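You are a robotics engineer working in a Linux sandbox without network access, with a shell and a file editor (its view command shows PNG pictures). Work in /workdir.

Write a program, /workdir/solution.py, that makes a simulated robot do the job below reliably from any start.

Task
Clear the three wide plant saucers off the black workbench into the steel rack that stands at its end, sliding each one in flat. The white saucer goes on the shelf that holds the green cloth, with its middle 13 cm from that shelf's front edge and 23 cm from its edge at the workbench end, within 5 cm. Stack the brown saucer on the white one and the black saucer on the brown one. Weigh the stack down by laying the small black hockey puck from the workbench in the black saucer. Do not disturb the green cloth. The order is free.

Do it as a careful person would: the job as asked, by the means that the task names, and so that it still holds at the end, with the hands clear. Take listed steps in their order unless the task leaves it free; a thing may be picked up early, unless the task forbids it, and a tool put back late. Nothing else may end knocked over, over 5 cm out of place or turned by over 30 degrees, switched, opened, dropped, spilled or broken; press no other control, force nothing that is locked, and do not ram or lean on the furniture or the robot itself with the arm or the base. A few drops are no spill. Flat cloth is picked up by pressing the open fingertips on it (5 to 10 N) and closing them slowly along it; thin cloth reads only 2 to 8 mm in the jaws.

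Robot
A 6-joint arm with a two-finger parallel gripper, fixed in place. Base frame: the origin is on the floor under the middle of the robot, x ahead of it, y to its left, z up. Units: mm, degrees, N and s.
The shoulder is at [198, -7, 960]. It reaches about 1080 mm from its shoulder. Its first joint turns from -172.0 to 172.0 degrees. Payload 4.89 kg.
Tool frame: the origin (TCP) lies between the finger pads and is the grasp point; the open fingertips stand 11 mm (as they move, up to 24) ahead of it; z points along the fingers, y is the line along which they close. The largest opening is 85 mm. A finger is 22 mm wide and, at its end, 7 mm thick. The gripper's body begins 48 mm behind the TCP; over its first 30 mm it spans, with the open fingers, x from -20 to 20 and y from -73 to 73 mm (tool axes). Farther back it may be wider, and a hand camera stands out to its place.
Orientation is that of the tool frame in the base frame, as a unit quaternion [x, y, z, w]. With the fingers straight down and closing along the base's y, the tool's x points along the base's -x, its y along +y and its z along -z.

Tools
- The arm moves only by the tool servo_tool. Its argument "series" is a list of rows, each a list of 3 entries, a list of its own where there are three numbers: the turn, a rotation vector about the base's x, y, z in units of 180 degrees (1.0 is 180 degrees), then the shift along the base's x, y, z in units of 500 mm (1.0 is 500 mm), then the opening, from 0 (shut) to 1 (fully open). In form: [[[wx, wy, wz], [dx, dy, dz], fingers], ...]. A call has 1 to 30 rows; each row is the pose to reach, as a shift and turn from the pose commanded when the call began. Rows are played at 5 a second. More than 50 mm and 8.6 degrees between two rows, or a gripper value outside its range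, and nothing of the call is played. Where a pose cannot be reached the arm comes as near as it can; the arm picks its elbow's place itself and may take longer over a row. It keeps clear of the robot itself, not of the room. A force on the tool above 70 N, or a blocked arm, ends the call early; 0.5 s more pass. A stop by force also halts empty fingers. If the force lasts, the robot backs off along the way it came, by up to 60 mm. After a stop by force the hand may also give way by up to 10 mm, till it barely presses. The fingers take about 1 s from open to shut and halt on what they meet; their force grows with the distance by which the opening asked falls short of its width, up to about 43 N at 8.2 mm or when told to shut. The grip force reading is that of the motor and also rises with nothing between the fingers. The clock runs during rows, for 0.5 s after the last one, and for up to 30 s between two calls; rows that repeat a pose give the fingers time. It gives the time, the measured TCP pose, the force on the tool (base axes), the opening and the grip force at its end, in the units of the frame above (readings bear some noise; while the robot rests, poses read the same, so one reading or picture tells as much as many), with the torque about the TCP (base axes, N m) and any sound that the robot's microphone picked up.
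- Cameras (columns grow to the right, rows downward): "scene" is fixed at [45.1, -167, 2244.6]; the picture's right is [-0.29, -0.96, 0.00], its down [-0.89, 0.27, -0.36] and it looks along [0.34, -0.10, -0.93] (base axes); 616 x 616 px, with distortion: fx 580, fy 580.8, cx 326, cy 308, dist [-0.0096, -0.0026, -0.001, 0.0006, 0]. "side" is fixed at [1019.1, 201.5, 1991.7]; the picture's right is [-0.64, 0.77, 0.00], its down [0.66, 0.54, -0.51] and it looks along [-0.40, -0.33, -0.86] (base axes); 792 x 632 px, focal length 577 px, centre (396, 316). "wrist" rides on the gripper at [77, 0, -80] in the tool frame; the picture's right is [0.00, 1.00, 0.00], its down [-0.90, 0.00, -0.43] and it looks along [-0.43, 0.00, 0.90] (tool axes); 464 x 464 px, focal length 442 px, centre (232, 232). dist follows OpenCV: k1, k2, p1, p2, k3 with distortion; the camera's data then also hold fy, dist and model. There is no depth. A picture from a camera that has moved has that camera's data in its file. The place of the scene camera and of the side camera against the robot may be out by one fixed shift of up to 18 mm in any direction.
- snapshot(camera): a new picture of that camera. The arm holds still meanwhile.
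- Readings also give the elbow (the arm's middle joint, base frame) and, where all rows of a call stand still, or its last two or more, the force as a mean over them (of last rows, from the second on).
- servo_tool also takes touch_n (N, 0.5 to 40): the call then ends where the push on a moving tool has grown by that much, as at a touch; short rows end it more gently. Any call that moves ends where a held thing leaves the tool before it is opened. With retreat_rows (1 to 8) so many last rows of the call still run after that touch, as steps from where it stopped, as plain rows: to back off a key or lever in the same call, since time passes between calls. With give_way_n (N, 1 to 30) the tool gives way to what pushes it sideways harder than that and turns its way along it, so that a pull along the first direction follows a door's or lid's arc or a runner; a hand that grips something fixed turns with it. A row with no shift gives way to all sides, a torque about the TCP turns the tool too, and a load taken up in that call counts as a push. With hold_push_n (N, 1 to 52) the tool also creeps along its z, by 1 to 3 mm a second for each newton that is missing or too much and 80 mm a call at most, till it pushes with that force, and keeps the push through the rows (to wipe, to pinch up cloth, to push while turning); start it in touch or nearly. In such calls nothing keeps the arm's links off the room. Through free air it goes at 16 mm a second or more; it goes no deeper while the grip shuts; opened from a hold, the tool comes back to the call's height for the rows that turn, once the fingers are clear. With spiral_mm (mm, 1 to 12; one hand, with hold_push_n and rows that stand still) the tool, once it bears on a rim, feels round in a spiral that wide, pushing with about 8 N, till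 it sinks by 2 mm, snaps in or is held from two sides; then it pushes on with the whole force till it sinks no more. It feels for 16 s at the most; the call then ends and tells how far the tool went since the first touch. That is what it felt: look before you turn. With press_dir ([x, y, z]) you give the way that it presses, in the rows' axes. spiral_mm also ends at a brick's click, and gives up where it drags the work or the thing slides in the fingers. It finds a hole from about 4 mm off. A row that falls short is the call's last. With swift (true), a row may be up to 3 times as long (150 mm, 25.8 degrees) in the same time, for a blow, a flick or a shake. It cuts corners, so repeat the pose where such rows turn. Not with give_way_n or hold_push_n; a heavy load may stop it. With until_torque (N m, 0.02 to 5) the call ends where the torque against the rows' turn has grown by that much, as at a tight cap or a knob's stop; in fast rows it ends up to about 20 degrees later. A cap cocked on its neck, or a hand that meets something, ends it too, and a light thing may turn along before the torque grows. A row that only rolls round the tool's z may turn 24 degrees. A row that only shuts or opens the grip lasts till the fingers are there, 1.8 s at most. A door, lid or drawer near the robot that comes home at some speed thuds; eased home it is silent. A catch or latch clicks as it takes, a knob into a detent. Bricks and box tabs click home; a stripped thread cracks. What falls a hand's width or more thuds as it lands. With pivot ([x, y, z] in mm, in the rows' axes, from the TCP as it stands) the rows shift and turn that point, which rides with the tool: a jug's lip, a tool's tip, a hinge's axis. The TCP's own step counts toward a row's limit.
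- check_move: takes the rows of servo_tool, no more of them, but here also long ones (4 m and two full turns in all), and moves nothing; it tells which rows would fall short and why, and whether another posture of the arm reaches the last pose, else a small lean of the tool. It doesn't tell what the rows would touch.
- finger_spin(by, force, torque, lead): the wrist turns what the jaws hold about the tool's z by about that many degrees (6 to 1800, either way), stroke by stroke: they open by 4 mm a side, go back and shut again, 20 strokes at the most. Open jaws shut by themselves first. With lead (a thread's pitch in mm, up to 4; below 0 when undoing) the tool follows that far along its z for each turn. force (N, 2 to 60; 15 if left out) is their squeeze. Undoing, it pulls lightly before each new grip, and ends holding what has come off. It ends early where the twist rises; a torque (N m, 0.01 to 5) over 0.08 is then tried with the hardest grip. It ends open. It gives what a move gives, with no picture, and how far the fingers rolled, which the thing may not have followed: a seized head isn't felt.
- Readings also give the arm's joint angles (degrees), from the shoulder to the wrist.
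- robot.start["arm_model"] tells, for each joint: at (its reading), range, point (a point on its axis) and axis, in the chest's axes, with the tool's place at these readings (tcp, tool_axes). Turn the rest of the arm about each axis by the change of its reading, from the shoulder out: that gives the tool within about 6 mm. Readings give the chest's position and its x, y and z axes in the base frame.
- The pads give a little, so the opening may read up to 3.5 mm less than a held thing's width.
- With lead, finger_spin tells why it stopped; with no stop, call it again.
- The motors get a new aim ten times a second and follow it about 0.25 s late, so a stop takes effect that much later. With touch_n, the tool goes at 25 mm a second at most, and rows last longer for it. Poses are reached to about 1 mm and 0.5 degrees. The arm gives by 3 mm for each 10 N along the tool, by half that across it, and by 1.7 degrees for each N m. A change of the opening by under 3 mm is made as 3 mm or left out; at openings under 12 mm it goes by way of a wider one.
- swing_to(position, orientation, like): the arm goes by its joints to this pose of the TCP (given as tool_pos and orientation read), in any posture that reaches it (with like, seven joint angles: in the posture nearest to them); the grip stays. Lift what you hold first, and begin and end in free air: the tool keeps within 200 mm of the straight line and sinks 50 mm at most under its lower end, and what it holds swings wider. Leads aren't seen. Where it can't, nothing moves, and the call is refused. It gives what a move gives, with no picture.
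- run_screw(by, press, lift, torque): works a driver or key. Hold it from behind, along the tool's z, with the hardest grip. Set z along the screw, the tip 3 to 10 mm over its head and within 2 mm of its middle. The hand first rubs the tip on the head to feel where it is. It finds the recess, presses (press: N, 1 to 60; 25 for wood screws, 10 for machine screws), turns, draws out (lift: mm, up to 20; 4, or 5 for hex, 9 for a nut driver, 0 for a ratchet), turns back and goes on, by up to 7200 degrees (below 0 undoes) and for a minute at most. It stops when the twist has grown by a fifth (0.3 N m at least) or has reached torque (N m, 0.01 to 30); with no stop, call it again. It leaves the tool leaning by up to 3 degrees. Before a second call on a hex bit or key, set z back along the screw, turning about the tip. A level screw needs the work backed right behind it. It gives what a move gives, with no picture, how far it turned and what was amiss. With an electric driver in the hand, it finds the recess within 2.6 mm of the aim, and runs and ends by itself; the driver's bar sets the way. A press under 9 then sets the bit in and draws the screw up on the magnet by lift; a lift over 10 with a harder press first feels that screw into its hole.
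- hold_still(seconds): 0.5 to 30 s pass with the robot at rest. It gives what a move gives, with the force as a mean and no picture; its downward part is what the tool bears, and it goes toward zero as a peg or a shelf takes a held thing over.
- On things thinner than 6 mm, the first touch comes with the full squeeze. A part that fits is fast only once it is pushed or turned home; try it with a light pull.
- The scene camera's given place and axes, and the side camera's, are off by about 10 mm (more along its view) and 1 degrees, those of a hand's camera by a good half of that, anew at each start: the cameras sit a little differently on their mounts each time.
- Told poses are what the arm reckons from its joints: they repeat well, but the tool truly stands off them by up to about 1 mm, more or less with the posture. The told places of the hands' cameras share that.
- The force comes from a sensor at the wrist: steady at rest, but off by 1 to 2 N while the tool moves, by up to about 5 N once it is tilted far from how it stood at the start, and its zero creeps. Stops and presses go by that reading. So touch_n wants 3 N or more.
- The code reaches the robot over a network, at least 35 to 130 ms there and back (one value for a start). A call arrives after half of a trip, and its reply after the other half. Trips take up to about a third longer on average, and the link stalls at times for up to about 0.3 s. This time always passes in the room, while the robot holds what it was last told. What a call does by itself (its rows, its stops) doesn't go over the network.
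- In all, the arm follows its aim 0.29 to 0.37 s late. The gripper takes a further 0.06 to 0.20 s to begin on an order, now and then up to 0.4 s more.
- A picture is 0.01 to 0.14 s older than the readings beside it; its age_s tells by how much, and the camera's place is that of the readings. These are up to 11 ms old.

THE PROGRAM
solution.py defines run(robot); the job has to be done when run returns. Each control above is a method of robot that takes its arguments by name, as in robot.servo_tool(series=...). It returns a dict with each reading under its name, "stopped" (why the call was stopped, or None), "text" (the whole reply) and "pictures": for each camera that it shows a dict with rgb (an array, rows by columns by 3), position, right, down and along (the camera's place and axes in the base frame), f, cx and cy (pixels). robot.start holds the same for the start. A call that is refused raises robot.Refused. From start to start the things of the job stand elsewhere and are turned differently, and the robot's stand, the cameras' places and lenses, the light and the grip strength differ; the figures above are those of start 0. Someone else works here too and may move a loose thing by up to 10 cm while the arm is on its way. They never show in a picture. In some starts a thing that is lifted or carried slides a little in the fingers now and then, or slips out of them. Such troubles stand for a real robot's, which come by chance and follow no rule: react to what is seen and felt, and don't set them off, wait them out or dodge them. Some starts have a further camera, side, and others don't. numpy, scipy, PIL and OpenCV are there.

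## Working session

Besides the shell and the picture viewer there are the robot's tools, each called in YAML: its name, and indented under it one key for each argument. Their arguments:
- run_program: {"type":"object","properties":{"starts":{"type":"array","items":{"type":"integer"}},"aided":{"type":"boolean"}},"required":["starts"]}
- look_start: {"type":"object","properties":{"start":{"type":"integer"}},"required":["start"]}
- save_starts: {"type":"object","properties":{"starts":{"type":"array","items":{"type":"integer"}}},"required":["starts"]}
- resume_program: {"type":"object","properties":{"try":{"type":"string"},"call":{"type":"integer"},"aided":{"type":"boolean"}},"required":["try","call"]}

Start 0 reads:
time_s: 0.0
tool_pos: [167.5, -527.2, 1182.9]
orientation: [0.0, 1.0, 0.0, -0.001]
contact_force: [0.0, 0.0, 0.0]
moment: [0.0, 0.0, 0.0]
width: 85.0
grip_force: 0.0
joint angles: [-92.8, 4.3, 0.0, 79.7, 83.9, 90.1, -92.8]
elbow: [65.0, -32.0, 1384.0]
chest position: [-0.0, 0.0, 960.0]
chest axes: [[1.0, -0.0002, 0.0], [0.0002, 1.0, 0.0], [0.0, 0.0, 1.0]]
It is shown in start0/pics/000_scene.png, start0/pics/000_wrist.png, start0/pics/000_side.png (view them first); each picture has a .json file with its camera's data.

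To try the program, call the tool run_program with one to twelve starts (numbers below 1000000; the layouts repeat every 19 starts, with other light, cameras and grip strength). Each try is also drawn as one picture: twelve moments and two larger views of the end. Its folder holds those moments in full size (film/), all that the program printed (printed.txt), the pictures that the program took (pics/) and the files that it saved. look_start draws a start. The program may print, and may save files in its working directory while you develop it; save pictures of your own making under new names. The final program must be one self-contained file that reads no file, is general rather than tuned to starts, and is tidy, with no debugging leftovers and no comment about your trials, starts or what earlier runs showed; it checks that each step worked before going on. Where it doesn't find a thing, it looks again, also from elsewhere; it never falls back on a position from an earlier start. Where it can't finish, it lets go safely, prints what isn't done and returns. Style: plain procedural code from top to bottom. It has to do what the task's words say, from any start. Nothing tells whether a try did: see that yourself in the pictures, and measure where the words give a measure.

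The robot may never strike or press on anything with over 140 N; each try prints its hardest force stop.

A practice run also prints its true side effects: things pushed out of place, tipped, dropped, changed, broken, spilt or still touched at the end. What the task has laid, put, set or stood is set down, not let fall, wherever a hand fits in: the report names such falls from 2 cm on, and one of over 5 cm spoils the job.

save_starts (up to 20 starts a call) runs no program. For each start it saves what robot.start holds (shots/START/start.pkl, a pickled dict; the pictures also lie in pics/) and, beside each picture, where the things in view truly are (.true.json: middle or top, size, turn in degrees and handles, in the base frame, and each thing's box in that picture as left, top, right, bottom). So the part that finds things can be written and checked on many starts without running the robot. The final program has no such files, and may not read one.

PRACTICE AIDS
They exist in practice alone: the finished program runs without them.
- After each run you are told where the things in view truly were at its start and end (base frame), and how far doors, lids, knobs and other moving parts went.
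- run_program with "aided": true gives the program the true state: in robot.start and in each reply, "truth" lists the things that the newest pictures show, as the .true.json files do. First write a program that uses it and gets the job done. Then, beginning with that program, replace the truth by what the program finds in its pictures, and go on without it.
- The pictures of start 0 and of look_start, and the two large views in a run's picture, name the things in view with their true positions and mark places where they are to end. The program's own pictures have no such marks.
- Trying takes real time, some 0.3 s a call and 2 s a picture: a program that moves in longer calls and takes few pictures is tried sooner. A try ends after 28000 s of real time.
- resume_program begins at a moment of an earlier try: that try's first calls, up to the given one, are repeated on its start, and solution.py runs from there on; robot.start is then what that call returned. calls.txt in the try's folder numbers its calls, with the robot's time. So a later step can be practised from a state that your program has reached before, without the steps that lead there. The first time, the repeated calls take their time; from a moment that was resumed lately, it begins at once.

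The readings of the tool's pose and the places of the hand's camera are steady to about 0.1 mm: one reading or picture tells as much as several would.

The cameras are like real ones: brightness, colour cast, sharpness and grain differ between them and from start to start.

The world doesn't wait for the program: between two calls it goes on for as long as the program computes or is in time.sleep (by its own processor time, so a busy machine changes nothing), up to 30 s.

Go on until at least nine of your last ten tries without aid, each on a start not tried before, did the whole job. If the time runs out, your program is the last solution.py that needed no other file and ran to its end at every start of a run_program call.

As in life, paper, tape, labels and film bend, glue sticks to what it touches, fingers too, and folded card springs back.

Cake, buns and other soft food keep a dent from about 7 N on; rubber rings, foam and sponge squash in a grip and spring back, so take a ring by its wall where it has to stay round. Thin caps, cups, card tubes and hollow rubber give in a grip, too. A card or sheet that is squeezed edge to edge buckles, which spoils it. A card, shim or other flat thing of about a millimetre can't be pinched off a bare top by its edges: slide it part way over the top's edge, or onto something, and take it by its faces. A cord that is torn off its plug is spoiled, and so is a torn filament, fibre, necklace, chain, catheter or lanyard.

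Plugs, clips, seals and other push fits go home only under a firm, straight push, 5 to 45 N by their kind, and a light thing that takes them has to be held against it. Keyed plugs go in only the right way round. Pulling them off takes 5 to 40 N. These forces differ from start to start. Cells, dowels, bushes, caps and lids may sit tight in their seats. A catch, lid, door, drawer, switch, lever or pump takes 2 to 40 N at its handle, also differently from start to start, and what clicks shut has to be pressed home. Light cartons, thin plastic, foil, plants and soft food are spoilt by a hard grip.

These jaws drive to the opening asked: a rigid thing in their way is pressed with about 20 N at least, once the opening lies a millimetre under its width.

```bash
cd /workdir; ls -laR . | head -50; cat start0/pics/*.json; nproc; free -g; python3 -V
```

```text
.:
total 16
drwxr-xr-x  4 agent agent 4096 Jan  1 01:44 .
drwxr-xr-x 22 root  root  4096 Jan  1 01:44 ..
drwxr-xr-x  2 agent agent 4096 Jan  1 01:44 pics
drwxr-xr-x  3 agent agent 4096 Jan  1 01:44 start0

./pics:
total 8
drwxr-xr-x 2 agent agent 4096 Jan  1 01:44 .
drwxr-xr-x 4 agent agent 4096 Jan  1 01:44 ..

./start0:
total 12
drwxr-xr-x 3 agent agent 4096 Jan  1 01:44 .
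drwxr-xr-x 4 agent agent 4096 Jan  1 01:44 ..
drwxr-xr-x 2 agent agent 4096 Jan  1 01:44 pics

./start0/pics:
total 1572
drwxr-xr-x 2 agent agent   4096 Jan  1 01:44 .
drwxr-xr-x 3 agent agent   4096 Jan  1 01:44 ..
-rw-r--r-- 1 agent agent    275 Jan  1  1970 000_scene.json
-rw-r--r-- 1 agent agent 542106 Jan  1  1970 000_scene.png
-rw-r--r-- 1 agent agent    196 Jan  1  1970 000_side.json
-rw-r--r-- 1 agent agent 744484 Jan  1  1970 000_side.png
-rw-r--r-- 1 agent agent    194 Jan  1  1970 000_wrist.json
-rw-r--r-- 1 agent agent 296173 Jan  1  1970 000_wrist.png
{"position": [45.1, -167.0, 2244.6], "right": [-0.2871, -0.9579, 0.0], "down": [-0.8943, 0.268, -0.3583], "along": [0.3433, -0.1029, -0.9336], "f": 580.0, "cx": 326.0, "cy": 308.0, "fy": 580.8, "dist": [-0.0096, -0.0026, -0.001, 0.0006, 0], "model": "radial", "age_s": 0.026}{"position": [1019.1, 201.5, 1991.7], "right": [-0.635, 0.7725, 0.0], "down": [0.6625, 0.5446, -0.5143], "along": [-0.3973, -0.3266, -0.8576], "f": 577.2, "cx": 396.0, "cy": 316.0, "age_s": 0.045}{"position": [90.4, -528.0, 1263.4], "right": [0.001, 1.0, -0.0009], "down": [0.9032, -0.0005, 0.4291], "along": [0.4291, -0.0012, -0.9032], "f": 442.1, "cx": 232.0, "cy": 232.0, "age_s": 0.034}2
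               total        used        free      shared  buff/cache   available
Mem:               3           0           3           0           0           3
Swap:              0           0           0
Python 3.13.15
```

View /workdir/start0/pics/000_scene.png

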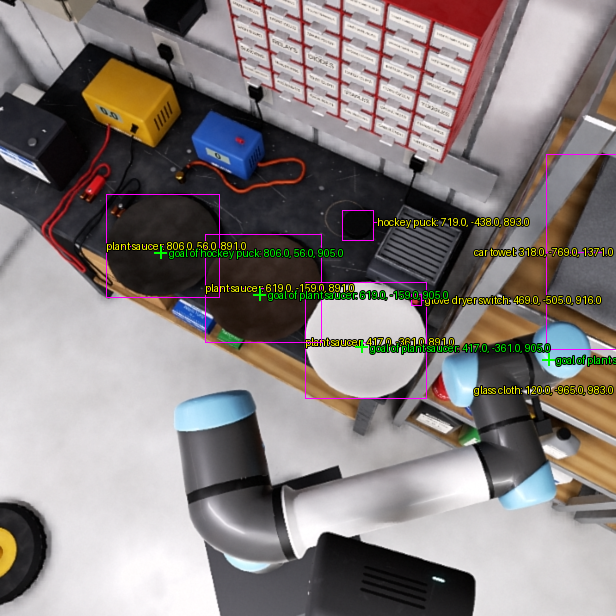

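View /workdir/start0/pics/000_wrist.png

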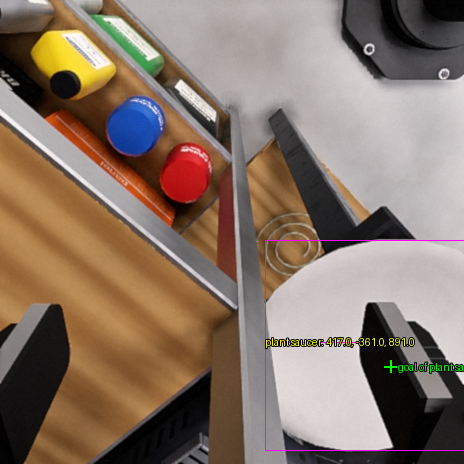

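View /workdir/start0/pics/000_side.png

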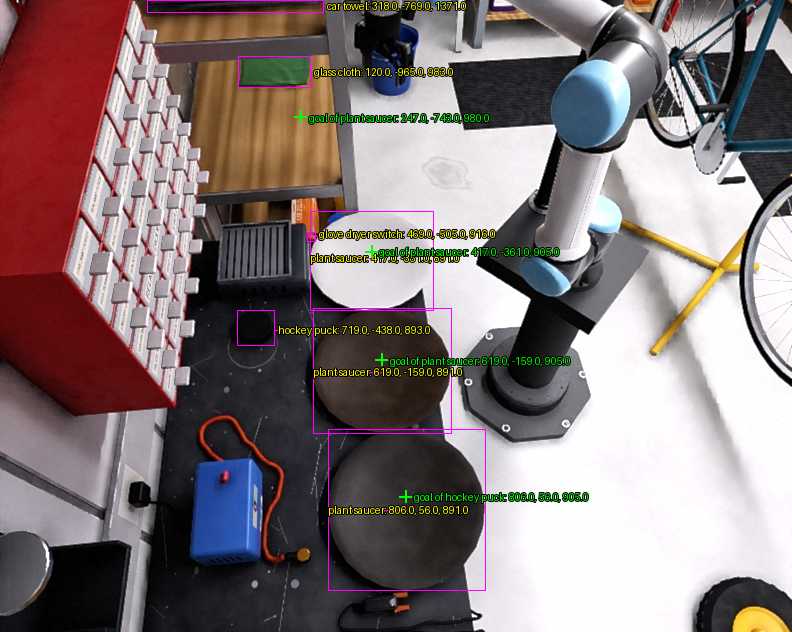

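save_starts:
  starts: [0,1,2,3,4,5,6,7,8,9,10,11,12,13,14,15,16,17,18]

```text
shots/0: start.pkl, pics/000_scene.true.json, pics/000_wrist.true.json, pics/000_side.true.json
shots/1: start.pkl, pics/000_scene.true.json, pics/000_wrist.true.json, pics/000_side.true.json
shots/2: start.pkl, pics/000_scene.true.json, pics/000_wrist.true.json, pics/000_side.true.json
shots/3: start.pkl, pics/000_scene.true.json, pics/000_wrist.true.json, pics/000_side.true.json
shots/4: start.pkl, pics/000_scene.true.json, pics/000_wrist.true.json, pics/000_side.true.json
shots/5: start.pkl, pics/000_scene.true.json, pics/000_wrist.true.json, pics/000_side.true.json
shots/6: start.pkl, pics/000_scene.true.json, pics/000_wrist.true.json, pics/000_side.true.json
shots/7: start.pkl, pics/000_scene.true.json, pics/000_wrist.true.json, pics/000_side.true.json
shots/8: start.pkl, pics/000_scene.true.json, pics/000_wrist.true.json, pics/000_side.true.json
shots/9: start.pkl, pics/000_scene.true.json, pics/000_wrist.true.json, pics/000_side.true.json
shots/10: start.pkl, pics/000_scene.true.json, pics/000_wrist.true.json, pics/000_side.true.json
shots/11: start.pkl, pics/000_scene.true.json, pics/000_wrist.true.json, pics/000_side.true.json
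shots/12: start.pkl, pics/000_scene.true.json, pics/000_wrist.true.json, pics/000_side.true.json
shots/13: start.pkl, pics/000_scene.true.json, pics/000_wrist.true.json, pics/000_side.true.json
shots/14: start.pkl, pics/000_scene.true.json, pics/000_wrist.true.json, pics/000_side.true.json
shots/15: start.pkl, pics/000_scene.true.json, pics/000_wrist.true.json, pics/000_side.true.json
shots/16: start.pkl, pics/000_scene.true.json, pics/000_wrist.true.json, pics/000_side.true.json
shots/17: start.pkl, pics/000_scene.true.json, pics/000_wrist.true.json, pics/000_side.true.json
shots/18: start.pkl, pics/000_scene.true.json, pics/000_wrist.true.json, pics/000_side.true.json
```

look_start:
  start: 1

```text
time_s: 0.0
tool_pos: [185.0, 436.5, 1230.5]
orientation: [0.0, 1.0, 0.0, 0.0]
contact_force: [0.0, 0.0, 0.0]
moment: [0.0, 0.0, 0.0]
width: 85.1
grip_force: 0.0
joint angles: [56.9, -6.4, 0.0, 83.1, 76.7, 90.0, 56.9]
elbow: [28.0, -36.0, 1381.9]
chest position: [0.0, 0.1, 960.0]
chest axes: [[1.0, 0.0, 0.0], [0.0, 1.0, 0.0], [0.0, 0.0, 1.0]]
pictures: runs/002_start1/pics/000_scene.png, runs/002_start1/pics/000_wrist.png, runs/002_start1/pics/000_side.png
```

```bash
cd /workdir; ls -R shots/0 runs; cat shots/0/pics/*.true.json; python3 -c "
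import pickle
d=pickle.load(open('shots/0/start.pkl','rb'))
for k,v in d.items():
    if k=='pictures':
        for c,p in v.items(): print(c,{a:(b if a!='rgb' else b.shape) for a,b in p.items()})
    else: print(k,v)
"
```

```text
runs:
002_start1

runs/002_start1:
pics

runs/002_start1/pics:
000_scene.json
000_scene.png
000_side.json
000_side.png
000_wrist.json
000_wrist.png

shots/0:
pics
start.pkl

shots/0/pics:
000_scene.json
000_scene.png
000_scene.true.json
000_side.json
000_side.png
000_side.true.json
000_wrist.json
000_wrist.png
000_wrist.true.json
{"time_s": 0.0, "things": [{"name": "plant saucer", "centre": [417.0, -361.0, 891.0], "size": [280.0, 280.0, 22.0], "yaw": 45.0, "tilt": 0, "foot_top_z": [880.0, 902.0], "box": [305, 282, 426, 398]}, {"name": "car care rack third shelf", "top": [226.0, -877.0, 980.0], "size": [600.0, 380.0], "yaw": -135.0}, {"name": "plant saucer", "centre": [619.0, -159.0, 891.0], "size": [280.0, 280.0, 22.0], "yaw": 45.0, "tilt": 0, "foot_top_z": [880.0, 902.0], "box": [205, 234, 321, 342]}, {"name": "plant saucer", "centre": [806.0, 56.0, 891.0], "size": [280.0, 280.0, 22.0], "yaw": 45.0, "tilt": 0, "foot_top_z": [880.0, 902.0], "box": [106, 194, 219, 297]}, {"name": "hockey puck", "centre": [719.0, -438.0, 893.0], "size": [73.0, 73.0, 25.0], "yaw": -155.0, "tilt": 0, "foot_top_z": [880.0, 905.0], "box": [342, 210, 373, 240]}, {"name": "glass cloth", "centre": [120.0, -965.0, 983.0], "corners": [[-10.0, -964.0, 983.0], [116.0, -1100.0, 983.0], [251.0, -973.0, 984.0], [125.0, -837.0, 983.0]], "top_z": 986.0, "own_corners": [[116.0, -1100.0, 983.0], [251.0, -973.0, 984.0], [125.0, -837.0, 983.0], [-10.0, -964.0, 983.0]], "lies_open": 1.0, "box": [617, 366, 656, 413]}, {"name": "car towel", "centre": [318.0, -769.0, 1371.0], "corners":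 [[272.0, -589.0, 1370.0], [133.0, -718.0, 1373.0], [367.0, -956.0, 1363.0], [501.0, -817.0, 1363.0]], "top_z": 1392.0, "own_corners": [[367.0, -956.0, 1363.0], [373.0, -953.0, 1369.0], [379.0, -947.0, 1376.0], [358.0, -945.0, 1380.0]], "lies_open": 0.26, "box": [546, 154, 656, 349]}, {"name": "glove dryer switch", "centre": [469.0, -505.0, 916.0], "handles": [[466.0, -501.0, 914.0]], "moves": "turns", "axis": [0.71, 0.71, 0.0], "pivot": [475.0, -511.0, 920.0], "now": -0.0, "shut_open": [0.0, 50.0], "box": [411, 294, 421, 305]}]}{"time_s": 0.0, "things": [{"name": "plant saucer", "centre": [417.0, -361.0, 891.0], "size": [280.0, 280.0, 22.0], "yaw": 45.0, "tilt": 0, "foot_top_z": [880.0, 902.0], "box": [310, 211, 433, 310]}, {"name": "car care rack third shelf", "top": [226.0, -877.0, 980.0], "size": [600.0, 380.0], "yaw": -135.0}, {"name": "plant saucer", "centre": [619.0, -159.0, 891.0], "size": [280.0, 280.0, 22.0], "yaw": 45.0, "tilt": 0, "foot_top_z": [880.0, 902.0], "box": [313, 308, 451, 433]}, {"name": "plant saucer", "centre": [806.0, 56.0, 891.0], "size": [280.0, 280.0, 22.0], "yaw": 45.0, "tilt": 0, "foot_top_z": [880.0, 902.0], "box": [328, 429, 485, 590]}, {"name": "hockey puck", "centre": [719.0, -438.0, 893.0], "size": [73.0, 73.0, 25.0], "yaw": -155.0, "tilt": 0, "foot_top_z": [880.0, 905.0], "box": [237, 310, 274, 345]}, {"name": "glass cloth", "centre": [120.0, -965.0, 983.0], "corners": [[-10.0, -964.0, 983.0], [116.0, -1100.0, 983.0], [251.0, -973.0, 984.0], [125.0, -837.0, 983.0]], "top_z": 986.0, "own_corners": [[116.0, -1100.0, 983.0], [251.0, -973.0, 984.0], [125.0, -837.0, 983.0], [-10.0, -964.0, 983.0]], "lies_open": 1.0, "box": [238, 56, 310, 87]}, {"name": "car towel", "centre": [318.0, -769.0, 1371.0], "corners": [[272.0, -589.0, 1370.0], [133.0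, -718.0, 1373.0], [367.0, -956.0, 1363.0], [501.0, -817.0, 1363.0]], "top_z": 1392.0, "own_corners": [[367.0, -956.0, 1363.0], [373.0, -953.0, 1369.0], [379.0, -947.0, 1376.0], [358.0, -945.0, 1380.0]], "lies_open": 0.26, "box": [147, 0, 323, 12]}, {"name": "glove dryer switch", "centre": [469.0, -505.0, 916.0], "handles": [[466.0, -501.0, 914.0]], "moves": "turns", "axis": [0.71, 0.71, 0.0], "pivot": [475.0, -511.0, 920.0], "now": -0.0, "shut_open": [0.0, 50.0], "box": [307, 232, 315, 241]}]}{"time_s": 0.0, "things": [{"name": "plant saucer", "centre": [417.0, -361.0, 891.0], "size": [280.0, 280.0, 22.0], "yaw": 45.0, "tilt": 0, "foot_top_z": [880.0, 902.0], "box": [265, 240, 464, 450]}, {"name": "car care rack third shelf", "top": [226.0, -877.0, 980.0], "size": [600.0, 380.0], "yaw": -135.0}, {"name": "plant saucer", "centre": [619.0, -159.0, 891.0], "size": [280.0, 280.0, 22.0], "yaw": 45.0, "tilt": 0, "foot_top_z": [880.0, 902.0]}, {"name": "plant saucer", "centre": [806.0, 56.0, 891.0], "size": [280.0, 280.0, 22.0], "yaw": 45.0, "tilt": 0, "foot_top_z": [880.0, 902.0]}, {"name": "hockey puck", "centre": [719.0, -438.0, 893.0], "size": [73.0, 73.0, 25.0], "yaw": -155.0, "tilt": 0, "foot_top_z": [880.0, 905.0]}, {"name": "glass cloth", "centre": [120.0, -965.0, 983.0], "corners": [[-10.0, -964.0, 983.0], [116.0, -1100.0, 983.0], [251.0, -973.0, 984.0], [125.0, -837.0, 983.0]], "top_z": 986.0, "own_corners": [[116.0, -1100.0, 983.0], [251.0, -973.0, 984.0], [125.0, -837.0, 983.0], [-10.0, -964.0, 983.0]], "lies_open": 1.0}, {"name": "car towel", "centre": [318.0, -769.0, 1371.0], "corners": [[272.0, -589.0, 1370.0], [133.0, -718.0, 1373.0], [367.0, -956.0, 1363.0], [501.0, -817.0, 1363.0]], "top_z": 1392.0, "own_corners": [[367.0, -956.0, 1363.0], [373.0, -953.0, 1369.0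], [379.0, -947.0, 1376.0], [358.0, -945.0, 1380.0]], "lies_open": 0.26}, {"name": "glove dryer switch", "centre": [469.0, -505.0, 916.0], "handles": [[466.0, -501.0, 914.0]], "moves": "turns", "axis": [0.71, 0.71, 0.0], "pivot": [475.0, -511.0, 920.0], "now": -0.0, "shut_open": [0.0, 50.0]}]}stopped None
text time_s: 0.0
tool_pos: [167.5, -527.2, 1182.9]
orientation: [0.0, 1.0, 0.0, -0.001]
contact_force: [0.0, 0.0, 0.0]
moment: [0.0, 0.0, 0.0]
width: 85.0
grip_force: 0.0
joint angles: [-92.8, 4.3, 0.0, 79.7, 83.9, 90.1, -92.8]
elbow: [65.0, -32.0, 1384.0]
chest position: [-0.0, 0.0, 960.0]
chest axes: [[1.0, -0.0002, 0.0], [0.0002, 1.0, 0.0], [0.0, 0.0, 1.0]]
time_s 0.0
tool_pos [167.5, -527.2, 1182.9]
orientation [0.0, 1.0, 0.0, -0.001]
contact_force [0.0, 0.0, 0.0]
moment [0.0, 0.0, 0.0]
width 85.0
grip_force 0.0
joint angles [-92.8, 4.3, 0.0, 79.7, 83.9, 90.1, -92.8]
elbow [65.0, -32.0, 1384.0]
chest position [-0.0, 0.0, 960.0]
chest axes [[1.0, -0.0002, 0.0], [0.0002, 1.0, 0.0], [0.0, 0.0, 1.0]]
scene {'position': array([  45.1, -167. , 2244.6]), 'right': array([-0.2871, -0.9579,  0.    ]), 'down': array([-0.8943,  0.268 , -0.3583]), 'along': array([ 0.3433, -0.1029, -0.9336]), 'f': 580.0, 'cx': 326.0, 'cy': 308.0, 'fy': 580.8, 'dist': array([-0.0096, -0.0026, -0.001 ,  0.0006,  0.    ]), 'model': 'radial', 'age_s': 0.026, 'rgb': (616, 616, 3)}
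wrist {'position': array([  90.4, -528. , 1263.4]), 'right': array([ 1.e-03,  1.e+00, -9.e-04]), 'down': array([ 9.032e-01, -5.000e-04,  4.291e-01]), 'along': array([ 0.4291, -0.0012, -0.9032]), 'f': 442.1, 'cx': 232.0, 'cy': 232.0, 'age_s': 0.034, 'rgb': (464, 464, 3)}
side {'position': array([1019.1,  201.5, 1991.7]), 'right': array([-0.635 ,  0.7725,  0.    ]), 'down': array([ 0.6625,  0.5446, -0.5143]), 'along': array([-0.3973, -0.3266, -0.8576]), 'f': 577.2, 'cx': 396.0, 'cy': 316.0, 'age_s': 0.045, 'rgb': (632, 792, 3)}
arm_model {'at': [-92.85, 4.26, 0.0, 79.7, 83.92, 90.06, -92.84], 'range': [[-170.0, 170.0], [-95.0, 112.0], [0.0, 0.0], [2.0, 164.0], [-66.0, 273.0], [-170.0, 170.0], [-175.0, 175.0]], 'point': [[60.0, 0.0, 0.0], [197.8, -6.9, 0.0], [197.8, -6.9, 0.0], [65.4, -31.9, 423.8], [46.1, -421.2, 465.1], [172.9, -427.5, 465.1], [167.8, -527.3, 365.0]], 'axis': [[0.0, 0.0, 1.0], [0.9988, -0.0497, 0.0], [0.0, 0.0, 0.0], [0.9988, -0.0497, 0.0], [-0.9988, 0.0497, 0.0], [0.0497, 0.9988, 0.0008], [-0.0011, 0.0008, -1.0]], 'slides': [False, False, False, False, False, False, False], 'tcp': [167.7, -527.2, 222.9], 'tool_axes': [[-1.0, 0.0001, 0.0011], [0.0001, 1.0, 0.0008], [-0.0011, 0.0008, -1.0]]}
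```

View /workdir/runs/002_start1/pics/000_scene.png

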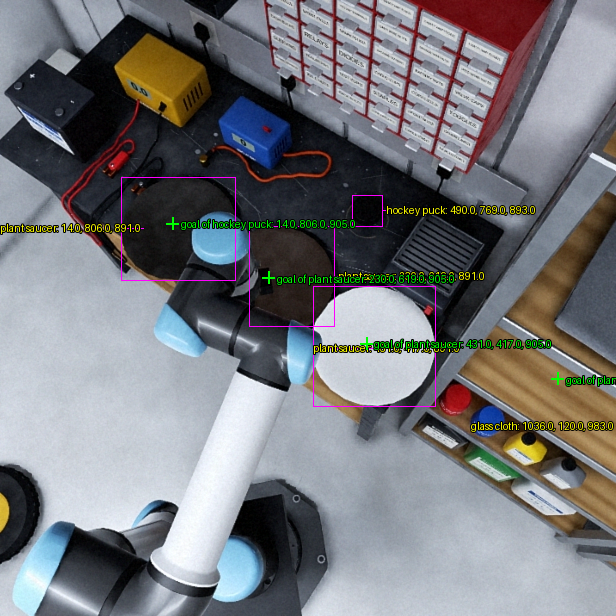

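View /workdir/runs/002_start1/pics/000_side.png

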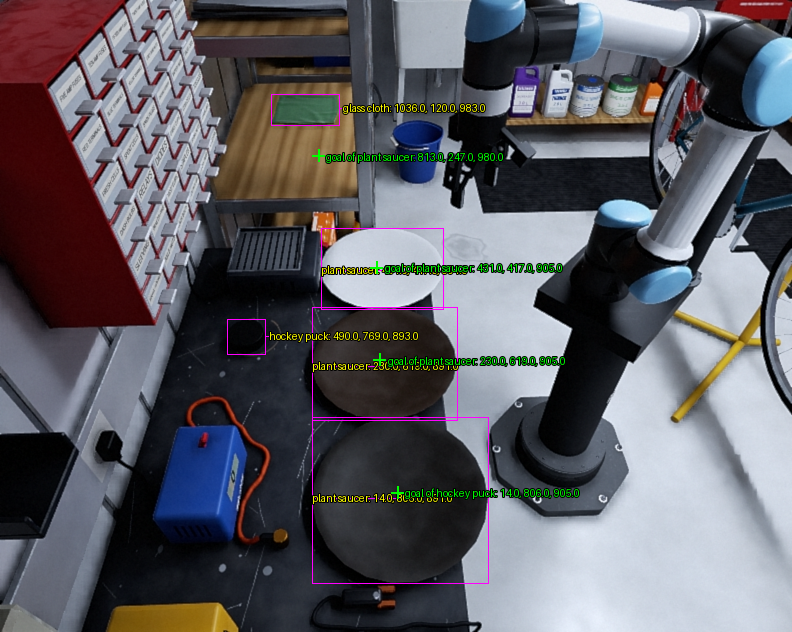

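```bash
cd /workdir; cat > tab.py <<'E'
import pickle,json,numpy as np,glob
for s in range(19):
    d=pickle.load(open(f'shots/{s}/start.pkl','rb'))
    t=json.load(open(f'shots/{s}/pics/000_scene.true.json'))['things']
    sh=[x for x in t if 'shelf' in x['name']][0]
    a=np.radians(sh['yaw']); u=np.array([np.cos(a),np.sin(a)]); v=np.array([-u[1],u[0]]); o=np.array(sh['top'][:2])
    L=lambda p:np.round([(np.array(p[:2])-o)@u,(np.array(p[:2])-o)@v]).astype(int).tolist()
    print(s,'shelf',sh['top'],sh['size'],sh['yaw'],'tcp',d['tool_pos'],'j',d['joint angles'],'chest',d['chest position'], 'cams',[k for k in d if k in('scene','side','wrist')], d['scene']['rgb'].shape, d['scene']['f'],d['scene'].get('dist'),d['scene'].get('model'),d['wrist']['f'],d['wrist']['rgb'].shape,d['wrist'].get('dist'))
    print('    j1',L(d['arm_model']['point'][0]),d['arm_model']['point'][0],'scene',L(d['scene']['position']),d['scene']['position'][2],'side',L(d['side']['position']),'tcp',L(d['tool_pos']))
    print('    ',[(x['name'][:7],L(x['centre']),x['centre'][2],x.get('size')) for x in t if 'centre' in x])
E
python3 tab.py
python3 -c "
from PIL import Image
import numpy as np
for c in ['scene','side','wrist']:
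  for k in range(2):
    W=Image.new('RGB',(2000,1500 if k==0 else 1500))
    for i in range(12):
        s=k*12+i
        if s>18: break
        im=Image.open(f'shots/{s}/pics/000_{c}.png'); im.thumbnail((500,500)); W.paste(im,((i%4)*500,(i//4)*500))
    W.save(f'm_{c}{k}.png')
"
```

```text
Traceback (most recent call last):
  File "/workdir/tab.py", line 8, in <module>
    print(s,'shelf',sh['top'],sh['size'],sh['yaw'],'tcp',d['tool_pos'],'j',d['joint angles'],'chest',d['chest position'], 'cams',[k for k in d if k in('scene','side','wrist')], d['scene']['rgb'].shape, d['scene']['f'],d['scene'].get('dist'),d['scene'].get('model'),d['wrist']['f'],d['wrist']['rgb'].shape,d['wrist'].get('dist'))
                                                                                                                                                                                 ~^^^^^^^^^
KeyError: 'scene'
```

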